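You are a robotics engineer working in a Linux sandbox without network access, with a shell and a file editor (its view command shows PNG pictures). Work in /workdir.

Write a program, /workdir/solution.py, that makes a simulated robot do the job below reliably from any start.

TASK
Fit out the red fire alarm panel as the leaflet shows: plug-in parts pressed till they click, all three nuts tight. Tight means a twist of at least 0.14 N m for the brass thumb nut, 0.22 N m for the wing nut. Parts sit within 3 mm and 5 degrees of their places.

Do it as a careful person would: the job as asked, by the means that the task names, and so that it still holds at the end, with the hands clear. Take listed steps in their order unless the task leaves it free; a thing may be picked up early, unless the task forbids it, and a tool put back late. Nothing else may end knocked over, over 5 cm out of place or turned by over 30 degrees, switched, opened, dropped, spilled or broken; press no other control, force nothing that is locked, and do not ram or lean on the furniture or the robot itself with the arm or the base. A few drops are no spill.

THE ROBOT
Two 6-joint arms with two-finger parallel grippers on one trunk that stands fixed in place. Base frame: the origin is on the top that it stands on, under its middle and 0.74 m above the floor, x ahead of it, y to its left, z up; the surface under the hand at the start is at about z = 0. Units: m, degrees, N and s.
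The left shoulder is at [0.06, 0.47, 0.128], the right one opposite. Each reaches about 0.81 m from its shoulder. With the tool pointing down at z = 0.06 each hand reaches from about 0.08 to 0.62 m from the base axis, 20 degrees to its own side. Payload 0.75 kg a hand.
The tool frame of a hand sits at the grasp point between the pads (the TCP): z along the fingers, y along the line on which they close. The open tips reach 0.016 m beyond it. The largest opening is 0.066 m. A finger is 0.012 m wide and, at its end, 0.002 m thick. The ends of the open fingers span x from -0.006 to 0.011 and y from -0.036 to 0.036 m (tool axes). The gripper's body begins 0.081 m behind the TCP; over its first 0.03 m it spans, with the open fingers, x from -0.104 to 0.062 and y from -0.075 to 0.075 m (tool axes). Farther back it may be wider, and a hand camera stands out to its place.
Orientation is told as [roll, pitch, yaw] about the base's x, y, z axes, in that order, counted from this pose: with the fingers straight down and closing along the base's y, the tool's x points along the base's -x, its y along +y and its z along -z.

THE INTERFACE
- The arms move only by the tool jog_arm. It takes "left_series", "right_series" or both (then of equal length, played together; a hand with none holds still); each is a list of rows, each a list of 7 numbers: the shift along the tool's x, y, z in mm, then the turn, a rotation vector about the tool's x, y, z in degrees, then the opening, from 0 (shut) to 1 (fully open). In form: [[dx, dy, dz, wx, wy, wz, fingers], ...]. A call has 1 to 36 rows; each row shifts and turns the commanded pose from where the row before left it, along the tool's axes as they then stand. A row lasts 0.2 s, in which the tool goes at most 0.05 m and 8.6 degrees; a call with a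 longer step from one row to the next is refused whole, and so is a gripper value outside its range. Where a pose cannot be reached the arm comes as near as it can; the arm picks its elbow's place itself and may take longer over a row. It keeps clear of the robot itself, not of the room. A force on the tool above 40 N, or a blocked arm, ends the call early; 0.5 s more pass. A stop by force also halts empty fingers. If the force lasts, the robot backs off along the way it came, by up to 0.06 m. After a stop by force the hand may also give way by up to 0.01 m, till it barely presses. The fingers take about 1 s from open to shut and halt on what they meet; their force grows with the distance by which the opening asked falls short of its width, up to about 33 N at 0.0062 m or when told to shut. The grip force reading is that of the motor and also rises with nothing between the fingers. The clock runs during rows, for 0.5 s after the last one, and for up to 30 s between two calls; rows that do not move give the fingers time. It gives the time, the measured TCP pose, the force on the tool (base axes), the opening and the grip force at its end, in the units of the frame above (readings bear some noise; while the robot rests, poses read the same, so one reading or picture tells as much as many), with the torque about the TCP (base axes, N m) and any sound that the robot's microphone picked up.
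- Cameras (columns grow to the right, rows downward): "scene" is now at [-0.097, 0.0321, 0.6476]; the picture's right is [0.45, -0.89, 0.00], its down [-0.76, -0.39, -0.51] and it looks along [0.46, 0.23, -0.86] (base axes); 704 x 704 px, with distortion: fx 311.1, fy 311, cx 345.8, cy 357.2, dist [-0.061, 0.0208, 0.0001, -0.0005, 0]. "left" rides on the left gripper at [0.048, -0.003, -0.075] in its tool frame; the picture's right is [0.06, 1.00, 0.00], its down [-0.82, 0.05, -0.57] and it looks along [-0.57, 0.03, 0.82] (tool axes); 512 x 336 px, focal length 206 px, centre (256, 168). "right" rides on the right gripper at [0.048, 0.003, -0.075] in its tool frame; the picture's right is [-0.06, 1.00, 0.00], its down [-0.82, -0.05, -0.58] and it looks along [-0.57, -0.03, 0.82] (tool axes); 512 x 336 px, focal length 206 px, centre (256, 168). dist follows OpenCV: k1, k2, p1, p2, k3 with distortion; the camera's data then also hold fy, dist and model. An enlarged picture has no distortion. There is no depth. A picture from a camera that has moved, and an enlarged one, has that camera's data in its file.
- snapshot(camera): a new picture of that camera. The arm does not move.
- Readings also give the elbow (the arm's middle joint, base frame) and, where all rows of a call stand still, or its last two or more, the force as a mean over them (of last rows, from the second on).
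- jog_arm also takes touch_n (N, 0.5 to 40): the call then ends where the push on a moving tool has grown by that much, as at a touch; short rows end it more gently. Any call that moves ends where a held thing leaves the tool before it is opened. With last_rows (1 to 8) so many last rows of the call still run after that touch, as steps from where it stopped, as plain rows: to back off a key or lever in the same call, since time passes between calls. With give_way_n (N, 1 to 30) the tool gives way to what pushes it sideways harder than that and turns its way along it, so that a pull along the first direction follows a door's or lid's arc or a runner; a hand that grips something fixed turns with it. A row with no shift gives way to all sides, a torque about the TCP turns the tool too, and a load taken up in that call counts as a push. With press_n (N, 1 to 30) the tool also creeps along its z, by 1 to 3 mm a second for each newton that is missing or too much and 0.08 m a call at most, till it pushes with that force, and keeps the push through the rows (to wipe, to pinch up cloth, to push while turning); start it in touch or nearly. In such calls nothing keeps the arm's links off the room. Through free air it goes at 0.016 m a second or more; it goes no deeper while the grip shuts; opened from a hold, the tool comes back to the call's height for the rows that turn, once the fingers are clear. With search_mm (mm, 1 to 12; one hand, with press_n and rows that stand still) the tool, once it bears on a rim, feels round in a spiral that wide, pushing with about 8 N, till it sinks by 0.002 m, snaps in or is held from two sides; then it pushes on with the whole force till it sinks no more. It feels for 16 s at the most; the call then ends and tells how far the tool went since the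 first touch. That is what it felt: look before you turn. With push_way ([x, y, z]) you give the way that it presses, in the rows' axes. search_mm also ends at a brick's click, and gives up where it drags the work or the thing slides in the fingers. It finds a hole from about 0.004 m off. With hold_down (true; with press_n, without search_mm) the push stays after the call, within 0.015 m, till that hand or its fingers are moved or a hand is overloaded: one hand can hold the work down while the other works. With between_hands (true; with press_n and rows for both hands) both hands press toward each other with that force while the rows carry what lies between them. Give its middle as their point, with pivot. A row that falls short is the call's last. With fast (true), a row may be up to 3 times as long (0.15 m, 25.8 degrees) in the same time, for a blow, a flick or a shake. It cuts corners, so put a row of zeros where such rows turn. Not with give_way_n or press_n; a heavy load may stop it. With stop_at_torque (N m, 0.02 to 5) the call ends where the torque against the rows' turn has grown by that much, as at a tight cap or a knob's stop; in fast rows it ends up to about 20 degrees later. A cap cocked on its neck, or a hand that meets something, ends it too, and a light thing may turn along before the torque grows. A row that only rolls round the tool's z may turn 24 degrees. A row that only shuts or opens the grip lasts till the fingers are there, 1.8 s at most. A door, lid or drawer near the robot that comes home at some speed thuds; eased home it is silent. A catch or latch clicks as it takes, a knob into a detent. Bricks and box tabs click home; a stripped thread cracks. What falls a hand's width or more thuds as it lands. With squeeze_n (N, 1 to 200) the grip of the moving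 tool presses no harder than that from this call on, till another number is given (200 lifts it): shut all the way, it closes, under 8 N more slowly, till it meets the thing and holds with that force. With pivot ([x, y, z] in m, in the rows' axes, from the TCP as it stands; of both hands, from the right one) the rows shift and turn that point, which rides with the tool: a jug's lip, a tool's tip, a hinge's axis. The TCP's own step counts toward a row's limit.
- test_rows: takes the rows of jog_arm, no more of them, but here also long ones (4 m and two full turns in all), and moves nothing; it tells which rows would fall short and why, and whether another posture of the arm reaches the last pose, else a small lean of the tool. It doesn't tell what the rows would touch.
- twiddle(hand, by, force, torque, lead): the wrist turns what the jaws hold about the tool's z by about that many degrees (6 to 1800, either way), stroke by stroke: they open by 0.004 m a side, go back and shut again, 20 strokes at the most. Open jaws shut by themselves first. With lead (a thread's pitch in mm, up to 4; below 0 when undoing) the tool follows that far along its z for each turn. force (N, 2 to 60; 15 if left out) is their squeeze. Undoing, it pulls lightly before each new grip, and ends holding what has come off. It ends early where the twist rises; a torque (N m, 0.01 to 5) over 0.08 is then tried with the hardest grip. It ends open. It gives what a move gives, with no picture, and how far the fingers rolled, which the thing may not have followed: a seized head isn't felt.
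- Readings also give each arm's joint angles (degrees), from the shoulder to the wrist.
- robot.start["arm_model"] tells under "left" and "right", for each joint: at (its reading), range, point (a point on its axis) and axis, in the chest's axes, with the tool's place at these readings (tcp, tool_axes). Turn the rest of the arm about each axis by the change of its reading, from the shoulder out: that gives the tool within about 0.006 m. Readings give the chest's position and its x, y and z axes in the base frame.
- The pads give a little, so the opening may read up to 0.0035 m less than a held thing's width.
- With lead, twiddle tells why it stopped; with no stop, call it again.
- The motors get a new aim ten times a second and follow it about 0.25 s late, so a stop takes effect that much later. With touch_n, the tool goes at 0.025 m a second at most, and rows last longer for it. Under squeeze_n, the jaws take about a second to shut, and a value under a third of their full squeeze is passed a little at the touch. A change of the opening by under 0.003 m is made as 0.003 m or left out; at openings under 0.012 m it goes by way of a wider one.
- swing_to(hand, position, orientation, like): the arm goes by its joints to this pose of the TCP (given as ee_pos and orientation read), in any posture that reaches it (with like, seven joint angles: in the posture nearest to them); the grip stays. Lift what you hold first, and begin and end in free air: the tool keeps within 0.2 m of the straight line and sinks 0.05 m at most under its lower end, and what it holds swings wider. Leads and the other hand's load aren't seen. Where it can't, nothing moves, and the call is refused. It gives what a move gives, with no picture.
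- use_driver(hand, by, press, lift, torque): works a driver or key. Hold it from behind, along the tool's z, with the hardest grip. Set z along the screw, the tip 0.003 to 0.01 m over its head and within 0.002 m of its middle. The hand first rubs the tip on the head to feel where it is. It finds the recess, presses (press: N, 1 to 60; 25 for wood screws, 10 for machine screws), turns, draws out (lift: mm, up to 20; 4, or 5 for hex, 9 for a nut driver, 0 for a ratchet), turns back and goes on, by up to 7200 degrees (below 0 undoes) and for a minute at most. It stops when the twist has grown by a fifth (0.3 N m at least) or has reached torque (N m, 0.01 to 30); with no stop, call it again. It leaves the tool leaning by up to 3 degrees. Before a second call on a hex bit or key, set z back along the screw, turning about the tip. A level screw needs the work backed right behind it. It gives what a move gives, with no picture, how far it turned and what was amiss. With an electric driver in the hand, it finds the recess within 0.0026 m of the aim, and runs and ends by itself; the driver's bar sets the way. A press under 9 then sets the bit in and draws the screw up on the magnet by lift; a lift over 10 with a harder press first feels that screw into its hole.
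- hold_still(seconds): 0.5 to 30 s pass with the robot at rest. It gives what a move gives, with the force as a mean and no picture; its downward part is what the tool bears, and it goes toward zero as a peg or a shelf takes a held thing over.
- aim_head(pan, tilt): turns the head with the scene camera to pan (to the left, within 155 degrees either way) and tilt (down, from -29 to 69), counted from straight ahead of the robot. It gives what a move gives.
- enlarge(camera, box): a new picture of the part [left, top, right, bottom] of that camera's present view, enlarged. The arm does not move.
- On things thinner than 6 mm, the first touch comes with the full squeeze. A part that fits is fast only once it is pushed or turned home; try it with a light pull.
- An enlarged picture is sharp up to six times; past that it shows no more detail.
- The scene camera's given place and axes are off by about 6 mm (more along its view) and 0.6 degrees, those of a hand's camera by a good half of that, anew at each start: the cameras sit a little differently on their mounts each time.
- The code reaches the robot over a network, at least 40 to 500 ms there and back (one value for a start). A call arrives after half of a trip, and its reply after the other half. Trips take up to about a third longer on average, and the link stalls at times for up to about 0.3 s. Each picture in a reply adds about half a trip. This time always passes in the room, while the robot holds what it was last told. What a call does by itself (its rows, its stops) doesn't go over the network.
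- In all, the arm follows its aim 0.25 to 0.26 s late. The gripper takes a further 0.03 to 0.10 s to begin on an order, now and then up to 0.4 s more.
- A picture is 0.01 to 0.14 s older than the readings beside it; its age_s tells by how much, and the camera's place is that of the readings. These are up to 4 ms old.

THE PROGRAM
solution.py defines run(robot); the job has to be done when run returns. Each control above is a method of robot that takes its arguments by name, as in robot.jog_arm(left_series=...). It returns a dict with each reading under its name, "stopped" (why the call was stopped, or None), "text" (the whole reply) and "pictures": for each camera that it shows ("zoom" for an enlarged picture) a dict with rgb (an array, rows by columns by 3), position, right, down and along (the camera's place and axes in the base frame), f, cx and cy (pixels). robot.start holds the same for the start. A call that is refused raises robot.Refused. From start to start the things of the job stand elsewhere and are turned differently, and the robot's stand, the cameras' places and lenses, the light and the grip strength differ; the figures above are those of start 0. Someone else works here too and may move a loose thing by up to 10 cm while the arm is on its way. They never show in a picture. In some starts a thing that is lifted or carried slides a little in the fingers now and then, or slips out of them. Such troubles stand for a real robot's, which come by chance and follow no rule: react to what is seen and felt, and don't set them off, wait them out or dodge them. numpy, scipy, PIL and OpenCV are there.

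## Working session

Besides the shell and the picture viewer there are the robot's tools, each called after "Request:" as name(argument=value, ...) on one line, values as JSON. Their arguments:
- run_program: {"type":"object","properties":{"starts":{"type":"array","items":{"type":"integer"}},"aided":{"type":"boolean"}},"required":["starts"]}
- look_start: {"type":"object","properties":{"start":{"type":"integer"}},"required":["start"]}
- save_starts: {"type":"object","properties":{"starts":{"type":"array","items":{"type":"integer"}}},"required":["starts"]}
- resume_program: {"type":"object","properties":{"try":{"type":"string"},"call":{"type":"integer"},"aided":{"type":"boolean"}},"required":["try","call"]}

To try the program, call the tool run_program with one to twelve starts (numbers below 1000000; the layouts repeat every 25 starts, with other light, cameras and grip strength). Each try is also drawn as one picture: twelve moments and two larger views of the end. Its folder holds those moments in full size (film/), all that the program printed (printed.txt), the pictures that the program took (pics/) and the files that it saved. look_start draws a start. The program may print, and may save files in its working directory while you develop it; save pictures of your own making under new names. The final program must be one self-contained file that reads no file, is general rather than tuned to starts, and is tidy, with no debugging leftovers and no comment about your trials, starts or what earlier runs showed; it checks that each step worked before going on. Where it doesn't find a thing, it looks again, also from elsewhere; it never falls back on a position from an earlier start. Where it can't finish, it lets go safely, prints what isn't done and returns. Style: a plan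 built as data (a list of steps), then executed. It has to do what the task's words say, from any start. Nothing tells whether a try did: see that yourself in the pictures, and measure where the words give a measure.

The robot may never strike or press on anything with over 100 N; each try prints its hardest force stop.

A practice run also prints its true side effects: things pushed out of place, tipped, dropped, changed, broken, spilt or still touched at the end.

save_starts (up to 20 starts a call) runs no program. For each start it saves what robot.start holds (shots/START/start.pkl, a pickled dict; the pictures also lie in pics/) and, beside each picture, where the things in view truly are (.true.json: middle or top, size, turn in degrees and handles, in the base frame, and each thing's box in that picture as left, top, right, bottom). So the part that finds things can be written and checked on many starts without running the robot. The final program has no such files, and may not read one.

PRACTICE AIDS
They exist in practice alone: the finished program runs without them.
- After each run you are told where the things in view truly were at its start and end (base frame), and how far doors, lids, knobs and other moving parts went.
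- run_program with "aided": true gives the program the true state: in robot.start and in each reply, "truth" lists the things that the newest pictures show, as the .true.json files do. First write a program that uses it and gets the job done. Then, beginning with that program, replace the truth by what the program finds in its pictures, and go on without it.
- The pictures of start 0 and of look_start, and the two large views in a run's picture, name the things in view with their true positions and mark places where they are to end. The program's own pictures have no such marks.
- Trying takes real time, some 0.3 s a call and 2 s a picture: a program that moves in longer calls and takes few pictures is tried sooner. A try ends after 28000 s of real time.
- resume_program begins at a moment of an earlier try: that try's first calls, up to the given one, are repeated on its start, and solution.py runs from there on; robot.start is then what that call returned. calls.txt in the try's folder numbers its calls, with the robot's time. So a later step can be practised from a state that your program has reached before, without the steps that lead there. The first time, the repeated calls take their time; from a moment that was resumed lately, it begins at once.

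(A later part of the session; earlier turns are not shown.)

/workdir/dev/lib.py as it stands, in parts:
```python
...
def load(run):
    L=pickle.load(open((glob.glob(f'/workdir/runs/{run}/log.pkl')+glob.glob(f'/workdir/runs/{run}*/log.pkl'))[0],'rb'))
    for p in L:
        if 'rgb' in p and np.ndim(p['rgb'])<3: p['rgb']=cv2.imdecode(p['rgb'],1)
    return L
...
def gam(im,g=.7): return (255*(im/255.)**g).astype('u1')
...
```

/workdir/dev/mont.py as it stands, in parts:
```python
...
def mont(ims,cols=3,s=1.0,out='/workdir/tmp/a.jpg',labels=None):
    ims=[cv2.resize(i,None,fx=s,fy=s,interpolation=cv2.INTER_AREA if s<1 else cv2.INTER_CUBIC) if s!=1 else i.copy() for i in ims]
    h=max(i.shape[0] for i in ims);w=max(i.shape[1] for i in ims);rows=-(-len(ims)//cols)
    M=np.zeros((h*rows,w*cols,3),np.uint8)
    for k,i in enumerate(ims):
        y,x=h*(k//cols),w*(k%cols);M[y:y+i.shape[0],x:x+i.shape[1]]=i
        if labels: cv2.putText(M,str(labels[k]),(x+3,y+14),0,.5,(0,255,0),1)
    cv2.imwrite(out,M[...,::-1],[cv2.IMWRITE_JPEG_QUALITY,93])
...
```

Request:
run_program(starts=[6,1], aided=true)

```text
start 6: the program ran to its end; ended at 329 s after 165 calls; force stops 0; side effects: none; picture: runs/013_start6/film.png
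truly, at the start (base frame, m): red panel case middle [0.35, -0.02, 0.042], turned -90.0 degrees; main circuit board middle [0.223, 0.291, 0.029], turned -118.0 degrees; standby battery middle [0.405, 0.402, 0.031], turned -25.0 degrees; standby battery middle [0.583, 0.345, 0.031], turned 25.0 degrees; power supply middle [0.391, 0.223, 0.023], turned 102.0 degrees; yellow battery strap middle [0.548, 0.249, 0.006], turned 173.0 degrees; orange terminal plug middle [0.421, -0.388, 0.013], turned 114.0 degrees; blue terminal plug middle [0.428, -0.321, 0.013], turned -41.0 degrees; yellow terminal plug middle [0.136, -0.312, 0.007], turned 44.0 degrees; white terminal plug middle [0.641, -0.395, 0.007], turned 158.0 degrees; blue zone card middle [0.42, -0.237, 0.026], turned -90.0 degrees; blue zone card middle [0.42, -0.289, 0.026], turned -90.0 degrees; grey relay middle [0.182, 0.053, 0.008], turned 57.0 degrees; grey relay middle [0.467, -0.473, 0.008], turned -135.0 degrees; red fuse carrier middle [0.437, -0.203, 0.009], turned -177.0 degrees; red fuse carrier middle [0.175, -0.098, 0.005], turned 110.0 degrees
truly, at the end (base frame, m): red panel case middle [0.35, -0.02, 0.042], turned -90.0 degrees; main circuit board middle [0.223, 0.291, 0.029], turned -118.0 degrees; standby battery middle [0.405, 0.402, 0.031], turned -25.0 degrees; standby battery middle [0.583, 0.345, 0.031], turned 25.0 degrees; power supply middle [0.391, 0.223, 0.023], turned 102.0 degrees; yellow battery strap middle [0.548, 0.249, 0.006], turned 173.0 degrees; orange terminal plug middle [0.421, -0.388, 0.013], turned 114.0 degrees; blue terminal plug middle [0.428, -0.321, 0.013], turned -41.0 degrees; yellow terminal plug middle [0.136, -0.312, 0.007], turned 44.0 degrees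; white terminal plug middle [0.641, -0.395, 0.007], turned 158.0 degrees; blue zone card middle [0.42, -0.237, 0.026], turned -90.0 degrees; blue zone card middle [0.42, -0.289, 0.026], turned -90.0 degrees; grey relay middle [0.182, 0.053, 0.008], turned 57.0 degrees; grey relay middle [0.467, -0.473, 0.008], turned -135.0 degrees; red fuse carrier middle [0.437, -0.203, 0.009], turned -177.0 degrees; red fuse carrier middle [0.175, -0.098, 0.005], turned 110.0 degrees
head 0.7401242879093364 1306
left 151 675
fingers 0.7817154629021613 446 [ 0.5  -0.72  0.24 -0.11  0.06 -0.14] 0.26647067070007324
left [ 3.03  0.52 -0.56  0.02 -0.33  0.38  0.19  0.29  0.58  2.34  0.32  0.34 -0.33 -1.52 -0.02 -0.21  0.02]
right 151 678
fingers 0.7490770618243481 438 [ 0.06 -0.09 -0.31 -0.19  0.31 -0.08] 0.3414804935455322
right [-1.26  1.84 -1.74  0.14  0.11  1.14  0.07 -0.25 -2.28 -0.97 -1.79 -2.03 -2.61  6.66 -0.15 -0.19 -0.12]
head [ 1.36  1.8  -5.82 -0.1  -0.04 -0.08] case [349.67 -17.35   0.  ] -89.58259512067619
rms [0.15 0.24 0.26 0.11 0.14 0.08] 15
L True [-0.4   0.03  0.12  0.26 -0.01 -0.34]
back 0.04 True [ 0.44  0.6  -1.59 -0.14  0.02 -0.01] [ 0.32 -1.18  1.    0.16 -0.02 -0.23] [-3.7 -9.6 -1.8] gap [12.]
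back 0.03 True [-0.88 -0.3  -0.24 -0.2   0.12 -0.07] [ 0.4  -1.31  1.1   0.06 -0.02 -0.24] [-4.5 -9.3 -1.1] gap [12.]
back 0.02 True [ 0.16 -0.19 -0.67 -0.19  0.33 -0.13] [ 0.49 -1.41  1.11  0.06 -0.02 -0.24] [ -3.3 -10.1  -0.9] gap [4.77]
back 0.012 True [-0.42  1.25  1.43  0.33 -0.28 -0.11] [ 0.6  -1.5   1.2   0.06 -0.02 -0.24] [-3.4 -6.   1.2] gap [3.4]
back 0.006 True [-0.32 -0.51 -0.33  0.12  0.23  0.01] [ 0.7  -1.41  1.3   0.06 -0.02 -0.24] [ -4.8 -10.6  -1.4] gap [1.8]
back 0 True [ 0.97 -1.09 -0.57 -0.08  0.13  0.04] [ 0.79 -1.41  1.31  0.06 -0.02 -0.24] [ -3.5 -10.   -1. ] gap [0.8]
shut {'stopped': None, 'clock': 122.1, 'right_ee_pos': [0.2082, -0.0153, 0.1698], 'right_orientation': [44.7, 3.3, -2.6], 'right_force': [-3.6, -10.8, -2.1], 'right_mean force': [-4.07, -10.06, -1.38], 'right_ft_torque': [0.03, 0.02, -0.01], 'right_opening': 0.013, 'right_gripper_force': 0.1}
settle False [ 0.3  -0.91  0.25  0.04 -0.13 -0.05] [-0.08  0.07 -0.08  0.18 -0.09 -0.36]
tilt 0 [[ 8.5   7.    5.5   4.    2.5   1.   -0.5  -2.   -3.5  -5.  ]
 [ 9.07  8.14  5.86  5.19  3.    2.    0.31 -0.51 -0.51 -0.51]
 [ 1.5   1.6   5.5   5.6   5.3   5.9   6.4  13.   15.5  19.8 ]]
settle False [ 0.38 -1.43  1.95 -0.56 -0.13  0.05] [-0.01  1.    0.48  0.06  0.29 -0.11]
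tilt 40 [[ 8.5   7.  ]
 [11.83 11.73]
 [15.1  15.3 ]]
settle False [ 0.08  1.06 -1.04  0.04  0.37 -0.15] [-0.11 -0.07  0.05  0.92  0.01 -0.99]
tilt -35 [[ 8.5   7.    5.5   4.    2.5   1.   -0.5  -2.  ]
 [10.01  8.04  5.42  3.08  2.89  2.81  2.78  2.93]
 [-5.3   2.7   1.9   1.7   3.8   4.5   8.   10.  ]]

start 1: the program ran to its end; ended at 396 s after 174 calls; force stops 0; side effects: none; picture: runs/013_start1/film.png
truly, at the start (base frame, m): red panel case middle [0.35, 0.03, 0.042], turned -90.0 degrees; main circuit board middle [0.175, 0.295, 0.024], turned -7.0 degrees; standby battery middle [0.421, 0.315, 0.031], turned 150.0 degrees; standby battery middle [0.437, 0.43, 0.031], turned 62.0 degrees; power supply middle [0.614, 0.333, 0.023], turned 4.0 degrees; yellow battery strap middle [0.204, -0.071, 0.006], turned -94.0 degrees; orange terminal plug middle [0.488, -0.323, 0.01], turned 1.0 degrees; blue terminal plug middle [0.122, 0.052, 0.007], turned 51.0 degrees; yellow terminal plug middle [0.13, -0.12, 0.007], turned -16.0 degrees; white terminal plug middle [0.465, -0.267, 0.013], turned -43.0 degrees; blue zone card middle [0.42, -0.187, 0.026], turned -90.0 degrees; blue zone card middle [0.42, -0.239, 0.026], turned -90.0 degrees; grey relay middle [0.148, -0.049, 0.008], turned 99.0 degrees; grey relay middle [0.184, -0.395, 0.008], turned -97.0 degrees; red fuse carrier middle [0.532, -0.233, 0.005], turned -18.0 degrees; red fuse carrier middle [0.467, -0.214, 0.011], turned -117.0 degrees
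truly, at the end (base frame, m): red panel case middle [0.35, 0.03, 0.042], turned -90.0 degrees; main circuit board middle [0.175, 0.295, 0.024], turned -7.0 degrees; standby battery middle [0.421, 0.315, 0.031], turned 150.0 degrees; standby battery middle [0.437, 0.43, 0.031], turned 62.0 degrees; power supply middle [0.614, 0.333, 0.023], turned 4.0 degrees; yellow battery strap middle [0.204, -0.071, 0.006], turned -94.0 degrees; orange terminal plug middle [0.488, -0.323, 0.01], turned 1.0 degrees; blue terminal plug middle [0.122, 0.052, 0.007], turned 51.0 degrees; yellow terminal plug middle [0.13, -0.12, 0.007], turned -16.0 degrees; white terminal plug middle [0.465, -0.267, 0.013], turned -43.0 degrees; blue zone card middle [0.42, -0.187, 0.026], turned -90.0 degrees; blue zone card middle [0.42, -0.239, 0.026], turned -90.0 degrees; grey relay middle [0.148, -0.049, 0.008], turned 99.0 degrees; grey relay middle [0.184, -0.395, 0.008], turned -97.0 degrees; red fuse carrier middle [0.532, -0.233, 0.005], turned -18.0 degrees; red fuse carrier middle [0.467, -0.214, 0.011], turned -117.0 degrees
head 0.7329669312075938 1289
left 151 568
fingers 0.7665265350858694 445 [ 0.31 -0.26 -0.68 -0.05  0.16 -0.07] 0.3222496509552002
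left [ 3.53  0.91  0.04 -0.04 -0.51  1.33  0.19  0.33 -2.8   0.84  0.46 -5.66  0.42  2.81  0.12 -0.33  0.03]
right 151 782
fingers 0.7617991689508293 446 [ 0.67 -0.46 -0.45 -0.11 -0.2   0.02] 0.3110380172729492
right [ 2.27 -1.32 -0.38  0.11 -0.65 -0.18  0.21  0.85  1.27 -0.87  2.72 -1.2   1.61 -1.76 -0.2   0.02 -0.04]
head [ -0.14   3.41 -10.03   0.26   0.1    0.27] case [350.33  30.63   0.  ] -89.74584364284429
rms [0.16 0.23 0.34 0.11 0.14 0.07] 15
L True [ 0.18  0.03  0.29  0.11  0.21 -0.51]
back 0.04 True [ 0.31  1.21 -1.5  -0.16  0.06  0.05] [ 0.27  0.22 -0.37  0.21  0.34 -0.55] [-1.3 -3.8  1.3] gap [12.]
back 0.03 True [-0.74 -0.8  -0.37 -0.09  0.05 -0.08] [ 0.28  0.33 -0.49  0.21  0.34 -0.45] [-4.2 -9.7 -1.4] gap [12.]
back 0.02 True [-0.76 -0.22 -1.64 -0.21  0.13 -0.01] [ 0.38  0.33 -0.58  0.21  0.34 -0.45] [ -4.1 -10.6  -0.9] gap [5.14]
back 0.012 True [ 0.35 -0.47 -0.89 -0.23  0.12 -0.03] [ 0.37  0.34 -0.79  0.32  0.34 -0.45] [ -5.2 -11.4  -1.3] gap [3.94]
back 0.006 True [ 0.97  0.67  1.51  0.38 -0.46 -0.22] [ 0.37  0.34 -0.89  0.32  0.34 -0.45] [-2.8 -7.4  0.7] gap [3.65]
back 0 True [-0.18 -0.25 -0.16  0.24  0.02  0.15] [ 0.36  0.22 -0.67  0.31  0.41 -0.53] [ -3.9 -11.2  -1.3] gap [2.03]
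shut {'stopped': None, 'clock': 141.7, 'right_ee_pos': [0.2004, -0.0065, 0.1735], 'right_orientation': [44.9, -2.5, 3.1], 'right_force': [-2.6, -7.7, -1.9], 'right_mean force': [-3.43, -9.16, -1.2], 'right_ft_torque': [0.07, -0.09, -0.01], 'right_opening': 0.0128, 'right_gripper_force': 0.0}
settle True [ 0.06  0.1   0.09  0.18  0.01 -0.12] [ 0.15  0.12 -0.23 -0.37  0.06  0.41]
tilt 0 [[ 8.5   7.    5.5   4.    2.5   1.   -0.5  -2.   -3.5  -5.  ]
 [ 8.83  6.4   5.46  3.37  2.57  0.64  0.06  0.06 -0.03 -0.04]
 [ 2.4   2.5   4.6   5.5   5.2   5.4  10.4  16.   25.2  28.6 ]]
settle True [ 0.09  0.1  -0.71 -0.16 -0.03 -0.04] [-0.04  0.33 -0.14  0.06  0.21  0.08]
tilt 40 [[ 8.5   7.    5.5   4.    2.5   1.   -0.5 ]
 [ 8.56  6.39  5.69  4.1   4.1   4.1   4.1 ]
 [ 4.4   4.6   4.5   8.3  10.7  13.2  18.4 ]]
settle True [ 0.18  0.27  0.9  -0.09  0.09 -0.26] [ 0.14 -0.32 -0.15 -0.27 -0.04  0.29]
tilt -35 [[ 8.5   7.    5.5   4.    2.5   1.   -0.5  -2.  ]
 [ 7.55  6.32  5.3   3.27  3.02  2.95  2.9   2.91]
 [ 3.    3.2   2.8   2.1   5.9  11.7  14.6  15.7 ]]
```

```bash
cd /workdir
python3 - <<'E'
exec(open('/workdir/dev/lib.py').read())
A=[];lab=[]
for r in('013_start6','013_start1'):
    L=load(r);print(r,[(i,p['tag']) for i,p in enumerate(L) if p['tag'] not in('case','fingers')])
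L=load('013_start6')
idx=[i for i,p in enumerate(L) if p['tag'] in('fuse','relay','card','display')]
mont([gam(L[i]['rgb'],.6)[:,88:424] for i in idx],7,.83,labels=idx)
L=load('013_start1')
idx=[i for i,p in enumerate(L) if p['tag'] in('white','yellow')][:14]
mont([gam(L[i]['rgb'],.7)[:,88:424] for i in idx],7,.83,labels=idx,out='/workdir/tmp/b.jpg')
E
```

```text
013_start6 [(21, 'hand'), (22, 'hand'), (23, 'hand'), (24, 'hand'), (25, 'fuse'), (26, 'fuse'), (27, 'fuse'), (28, 'fuse'), (29, 'fuse'), (30, 'fuse'), (31, 'relay'), (32, 'relay'), (33, 'relay'), (34, 'relay'), (35, 'relay'), (36, 'relay'), (37, 'relay'), (38, 'relay'), (39, 'relay'), (40, 'card'), (41, 'card'), (42, 'card'), (43, 'card'), (44, 'card'), (45, 'card'), (46, 'card'), (47, 'card'), (48, 'card'), (49, 'errors')]
013_start1 [(21, 'hand'), (22, 'hand'), (23, 'hand'), (24, 'hand'), (25, 'white'), (26, 'white'), (27, 'white'), (28, 'white'), (29, 'white'), (30, 'white'), (31, 'yellow'), (32, 'yellow'), (33, 'yellow'), (34, 'yellow'), (35, 'yellow'), (36, 'yellow'), (37, 'fuse'), (38, 'fuse'), (39, 'fuse'), (40, 'fuse'), (41, 'fuse'), (42, 'fuse'), (43, 'fuse'), (44, 'card'), (45, 'card'), (46, 'card'), (47, 'card'), (48, 'card'), (49, 'card'), (50, 'card'), (51, 'card'), (52, 'card'), (53, 'errors')]
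```

View /workdir/tmp/a.jpg

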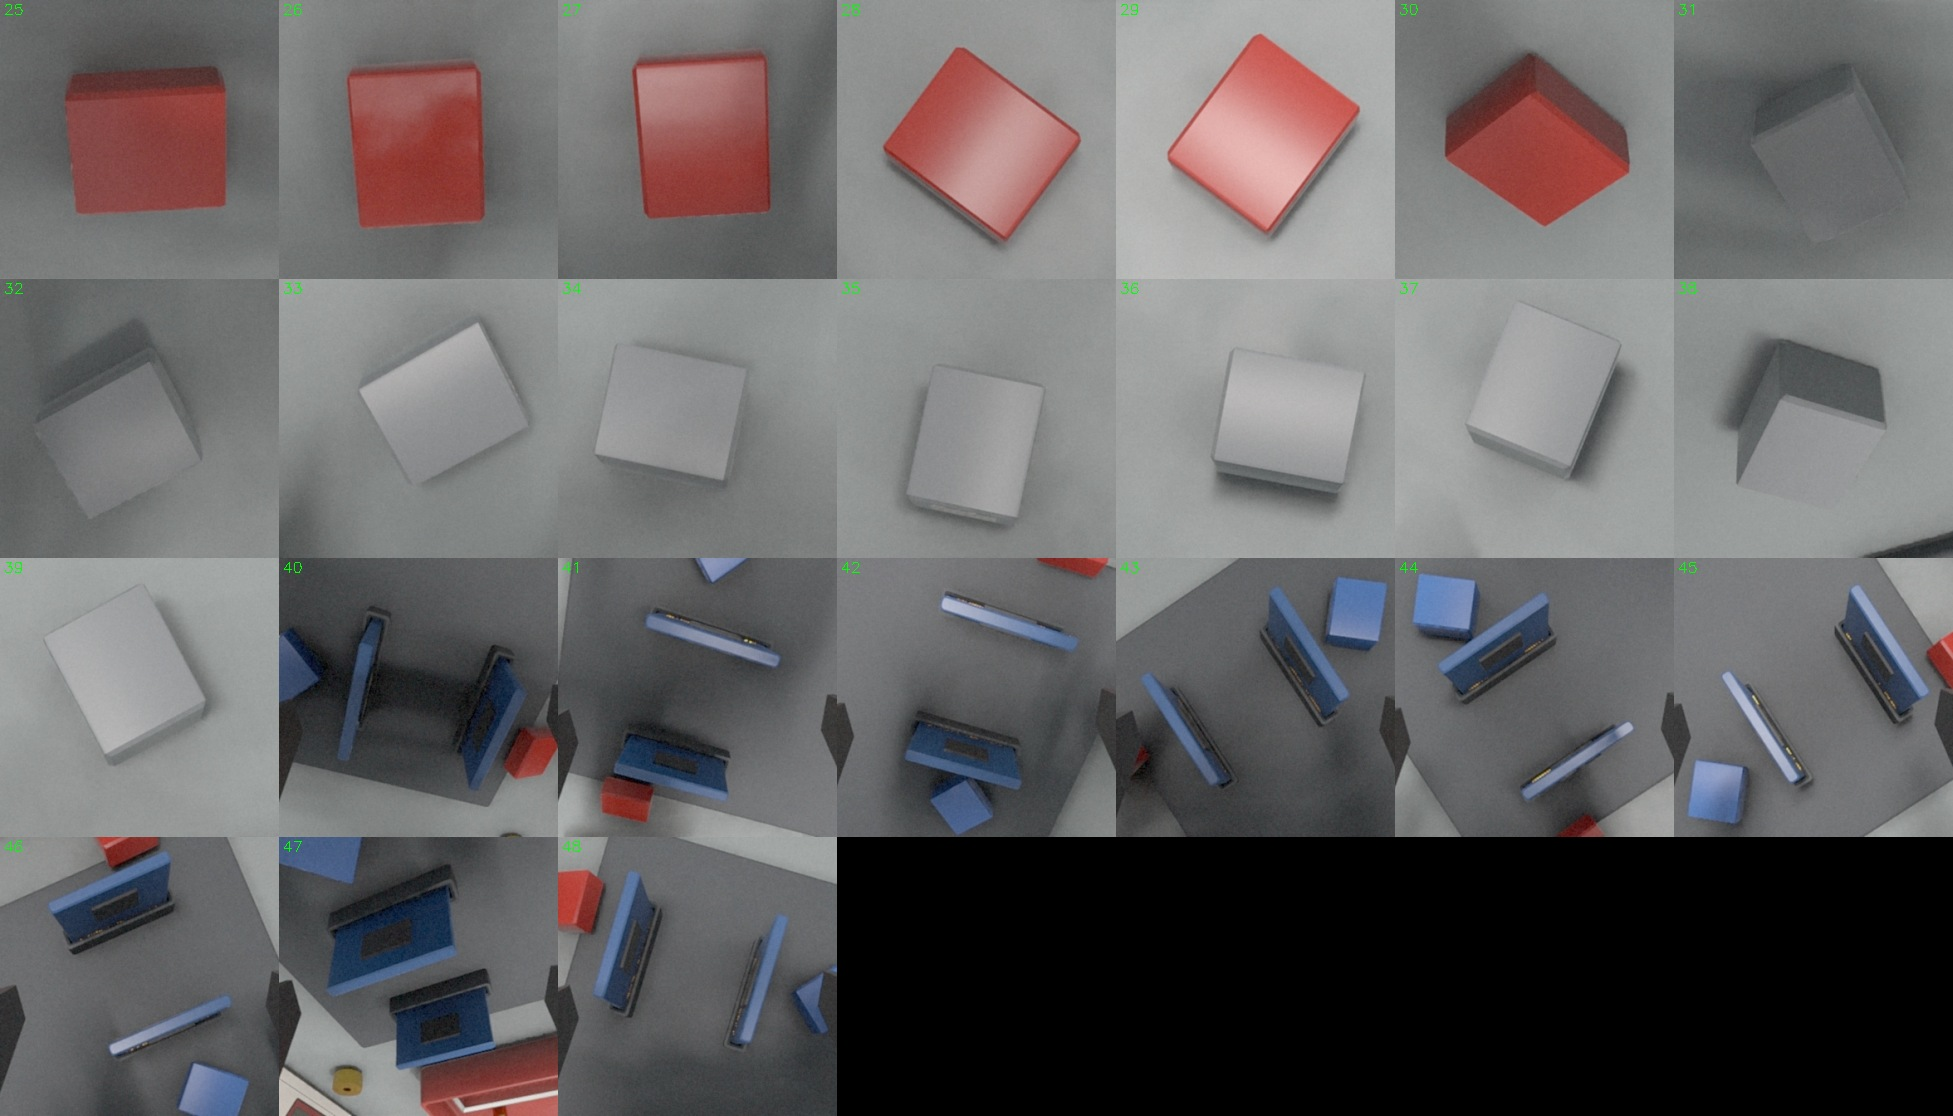

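View /workdir/tmp/b.jpg

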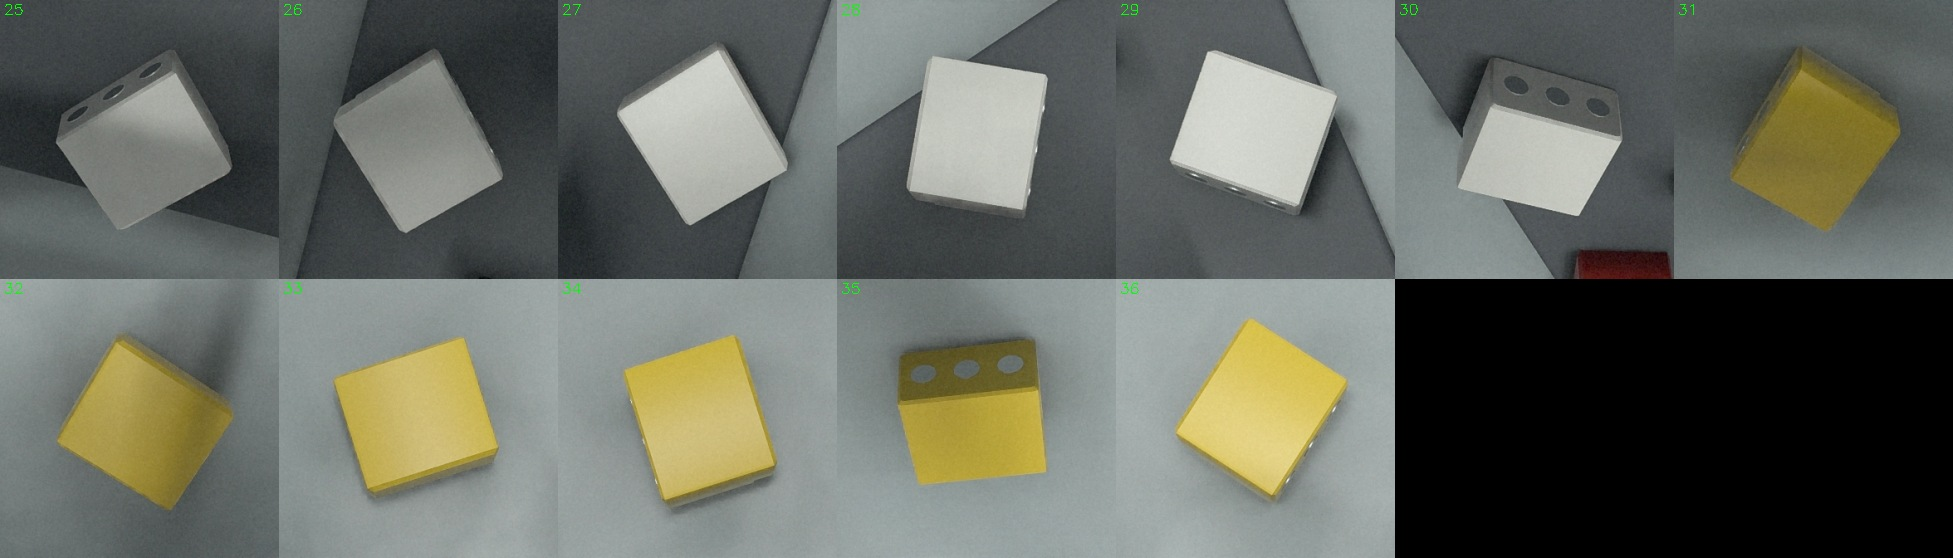

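```bash
cd /workdir && wc -l src/*.py dev/*.py && cat src/a_geometry.py src/b_solids.py src/c_models.py
```

```text
   87 src/a_geometry.py
  100 src/b_solids.py
   54 src/c_models.py
  253 src/d_vision.py
   46 src/e_kinematics.py
  218 src/f_arm.py
  141 src/g_calibration.py
   65 src/h_clearance.py
   59 dev/base.py
   21 dev/e1.py
   39 dev/e2.py
   22 dev/e3.py
   22 dev/e4.py
   37 dev/e5.py
   73 dev/e6.py
   23 dev/e7.py
   24 dev/e8.py
   49 dev/e9.py
   17 dev/fit0.py
   46 dev/helpers.py
   85 dev/lib.py
   47 dev/models0.py
   17 dev/models1.py
   20 dev/mont.py
 1565 total
import functools
import itertools
import math

import cv2
import numpy as np
from scipy.spatial.transform import Rotation

cv2.setNumThreads(1)

# ---------------------------------------------------------------------------
# Geometry. Poses are 4 x 4 matrices, lengths metres, angles radians.
# ---------------------------------------------------------------------------

MM = 0.001
DEG = math.pi / 180
UP = np.array([0.0, 0.0, 1.0])
TOOL_DOWN = np.diag([-1.0, 1.0, -1.0])


def unit(v):
    v = np.asarray(v, float)
    return v / (np.linalg.norm(v, axis=-1, keepdims=True) + 1e-12)


def norm(v):
    return float(np.linalg.norm(v))


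def rotation(vector):
    return cv2.Rodrigues(np.asarray(vector, float))[0]


def rotation_vector(matrix):
    return Rotation.from_matrix(matrix[:3, :3]).as_rotvec()


def pose(position=(0, 0, 0), axes=None):
    T = np.eye(4)
    T[:3, 3] = position
    if axes is not None:
        T[:3, :3] = axes[:3, :3]
    return T


def shift(x=0.0, y=0.0, z=0.0):
    return pose((x, y, z))


def turn(x=0.0, y=0.0, z=0.0):
    return pose(axes=rotation((x, y, z)))


def inverse(T):
    return pose(-T[:3, :3].T @ T[:3, 3], T[:3, :3].T)


def apply(T, points):
    return np.asarray(points) @ T[:3, :3].T + T[:3, 3]


def nudged(T, step, about=None):
    """T shifted by step[:3] and turned by step[3:] about a point, all in base axes."""
    about = T[:3, 3] if about is None else about
    R = rotation(step[3:])
    return pose(about + R @ (T[:3, 3] - about) + step[:3], R @ T[:3, :3])


def difference(A, B):
    """The step that takes pose B to pose A."""
    return np.r_[A[:3, 3] - B[:3, 3], rotation_vector(A[:3, :3] @ B[:3, :3].T)]


def heading(T):
    return math.atan2(T[1, 0], T[0, 0])


def lean(T):
    """The angle between a pose's z and the vertical."""
    return math.acos(np.clip(T[2, 2], -1, 1))


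def lever(arm):
    """Turns a step about one point into the step that it gives to another, so far away."""
    return np.block([[np.eye(3), np.cross(arm, np.eye(3))], [np.zeros((3, 3)), np.eye(3)]])


# ---------------------------------------------------------------------------
# Shapes: every thing is a set of convex solids, written down in millimetres.
# ---------------------------------------------------------------------------

MOST_FACES = 26


class Solid:
    """The convex body between two polygons with matching corners; its colour may be a pair (sides, top)."""

    def __init__(self, first, second, colour, bevel=0.0, rims=(True, True), sides=True):
        a, b = np.array(first, float) * MM, np.array(second, float) * MM
        self.corners = np.vstack([a, b])
        self.bevel = bevel * MM
        a2, b2 = np.roll(a, -1, 0), np.roll(b, -1, 0)
        normals = unit(np.vstack([np.cross(b2 - a, b - a2), np.cross(a, a2).sum(0), np.cross(b, b2).sum(0)]))
        middles = np.vstack([(a + a2 + b + b2) / 4, a.mean(0), b.mean(0)])
        normals *= np.sign(((middles - self.corners.mean(0)) * normals).sum(1))[:, None]
        self.planes = np.c_[normals, -(normals * middles).sum(1)]
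        sides_colour, top_colour = np.broadcast_to(colour, (2, 3))
        self.colours = np.where(normals[:, 2:] > 0.9, top_colour, sides_colour)
        self.edges = []
        for i in range(len(a)):
            if rims[0]:
                self.edges.append((a[i], a2[i], normals[i], normals[-2]))
            if rims[1]:
                self.edges.append((b[i], b2[i], normals[i], normals[-1]))
            if sides is True or (sides and i in sides):
                self.edges.append((a[i], b[i], normals[i], normals[(i - 1) % len(a)]))


def oblong(x, y, length, width, z):
    return [(x + i * length / 2, y + j * width / 2, z) for i, j in ((-1, -1), (1, -1), (1, 1), (-1, 1))]


def circle(x, y, diameter, z, corners=24, start=0.0):
    angles = start + np.arange(corners) * 2 * math.pi / corners
    return [(x + diameter / 2 * math.cos(a), y + diameter / 2 * math.sin(a), z) for a in angles]


def box(x, y, length, width, low, high, colour, bevel=0.0, **edges):
    return [Solid(oblong(x, y, length, width, low), oblong(x, y, length, width, high), colour, bevel, **edges)]


def rod(x, y, diameter, low, high, colour, tip=None, corners=24, start=0.0, bevel=0.0, **edges):
    return [Solid(circle(x, y, diameter, low, corners, start), circle(x, y, tip or diameter, high, corners, start),
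                  colour, bevel, **edges)]


def walls(outline, profile, colour, bevel=0.0, sides=True):
    """A closed wall: outline(inset, z) gives its corners, profile its cross-section as (inset, z)."""
    rings = np.array([outline(inset, z) for inset, z in profile])
    return [Solid(rings[:, i - 1], rings[:, i], colour, bevel, (False, False), sides) for i in range(rings.shape[1])]


def rim_profile(low, high, wall, lead):
    inner = [(wall - lead, high), (wall, high - 1.3 * lead)] if lead else [(wall, high)]
    return [(0, low), (0, high), *inner, (wall, low)]


def collar(x, y, length, width, low, high, wall, colour, lead=0.0, **edges):
    """An oblong wall of the given outer size; lead is the width of the slope that leads into it."""
    return walls(lambda inset, z: oblong(x, y, length - 2 * inset, width - 2 * inset, z),
                 rim_profile(low, high, wall, lead), colour, **edges)


def ring(x, y, diameter, low, high, wall, colour, lead=0.0, corners=20, **edges):
    return walls(lambda inset, z: circle(x, y, diameter - 2 * inset, z, corners),
                 rim_profile(low, high, wall, lead), colour, **edges)


class Shape:
    """Solids, with points along their edges for matching against pictures."""

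    def __init__(self, solids, spacing=2.0):
        self.solids = solids
        self.planes = np.tile([0.0, 0.0, 0.0, -1.0], (len(solids), MOST_FACES, 1))
        self.colours = np.zeros((len(solids), MOST_FACES, 3))
        for i, solid in enumerate(solids):
            self.planes[i, :len(solid.planes)] = solid.planes
            self.colours[i, :len(solid.planes)] = solid.colours
        self.low = np.array([s.corners.min(0) for s in solids])
        self.high = np.array([s.corners.max(0) for s in solids])
        picks = np.array(list(itertools.product((0, 1), repeat=3)))
        self.boxes = np.where(picks[None], self.high[:, None], self.low[:, None])
        self.size = self.high.max(0) - self.low.min(0)
        self.middle = (self.high.max(0) + self.low.min(0)) / 2
        rows = []
        for i, solid in enumerate(solids):
            for p, q, a, b in solid.edges:
                length = norm(q - p)
                trim = min(0.25, 1.2 * MM / length)
                count = max(1, int(length * (1 - 2 * trim) / (spacing * MM) + 0.37))
                for t in trim + (1 - 2 * trim) * (np.arange(count) + 0.5) / count:
                    rows.append([*(p + t * (q - p)), *((q - p) / length), *a, *b, solid.bevel, i])
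        rows = np.array(rows).reshape(-1, 14)
        self.points, self.along, self.face_a, self.face_b = (rows[:, i:i + 3] for i in (0, 3, 6, 9))
        self.bevel, self.owner = rows[:, 12], rows[:, 13].astype(int)


# ---------------------------------------------------------------------------
# The things of the job. A part's origin is the middle of its underside as it sits in the panel.
# ---------------------------------------------------------------------------

RED, PINK, BLACK, SLATE = (150, 40, 38), (170, 85, 85), (24, 22, 24), (62, 62, 65)
WHITE, STEEL, BRASS, GREEN = (215, 215, 215), (110, 105, 105), (150, 115, 30), (45, 115, 65)
UNLINED = dict(rims=(False, False), sides=False)
TOP_RIM = dict(rims=(False, True), sides=False)

STUDS = ((-114, 79), (74, 7))
PINS = ((-114, 3), (74, 71))
TALL_STUD = (-32, -62)


def finger_solids(opening, margin=0.0):
    solids = []
    for side in (-1, 1):
        def section(z, back, front, thick):
            inner = opening / 2 + 0.1 + (16 - z) * 0.095
            corners = ((back - margin, -margin), (front + margin, -margin),
                       (front + margin, thick + margin), (back - margin, thick + margin))
            return [(x, side * (inner + y), z) for x, y in corners]
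        tip, knee = section(16 + margin, -1, 9.1, 1.7), section(-34, -18.3, 19, 18.85)
        solids.append(Solid(tip, knee, BLACK, rims=(True, False), sides=(0, 2)))
        if margin:
            solids += [Solid(knee, section(-48, -22, 31, 22), BLACK),
                       Solid(section(-48, -22, 31, 22), section(-62, -24, 31, 22), BLACK)]
    return solids


@functools.lru_cache(maxsize=None)
def finger_screen(opening):
    return Shape(finger_solids(opening, 1.0), 50)


def case_solids():
    solids = collar(0, 0, 300, 220, 1, 29.8, 3, RED, bevel=1.2, sides=(1, 2)) + box(0, 0, 296, 216, 1, 6, PINK, **UNLINED)
    for x, y in itertools.product((-55, 15), (13, 73)):
        solids += rod(x, y, 8.2, 6, 16.2, (STEEL, WHITE), corners=16, **TOP_RIM)
    for places, top, tip, taper in ((STUDS, 27.1, 3.3, 1), (PINS, 24.3, 2.4, 4)):
        for x, y in places:
            solids += rod(x, y, 11.2, 6, 16.2, ((90, 25, 10), BRASS), corners=6, start=30 * DEG, **TOP_RIM)
            solids += rod(x, y, 4.8, 16.2, top - taper, STEEL, corners=12, **UNLINED)
            solids += rod(x, y, 4.8, top - taper, top, (STEEL, WHITE), tip=tip, corners=8, **TOP_RIM)
    solids += rod(*TALL_STUD, 5.4, 6, 70, RED, corners=16, **UNLINED)
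    solids += rod(*TALL_STUD, 6, 70, 83, STEEL, corners=16, rims=(False, False))
    solids += rod(*TALL_STUD, 6, 83, 84, (STEEL, WHITE), tip=4.2, corners=12, **TOP_RIM)
    for x in (-87, 23):
        solids += collar(x, -62, 102.9, 31.9, 6, 16, 2.8, (BLACK, SLATE))
    solids += collar(118, 52, 46.1, 88.1, 6, 15.9, 3.5, ((140, 65, 62), (170, 170, 170)), lead=1.7, sides=(1, 2))
    solids += box(113, -60, 27.2, 39.5, 6, 36.1, (BLACK, SLATE)) + collar(113, -60, 26.4, 38.8, 36.1, 42.1, 2, (BLACK, SLATE))
    return solids
```

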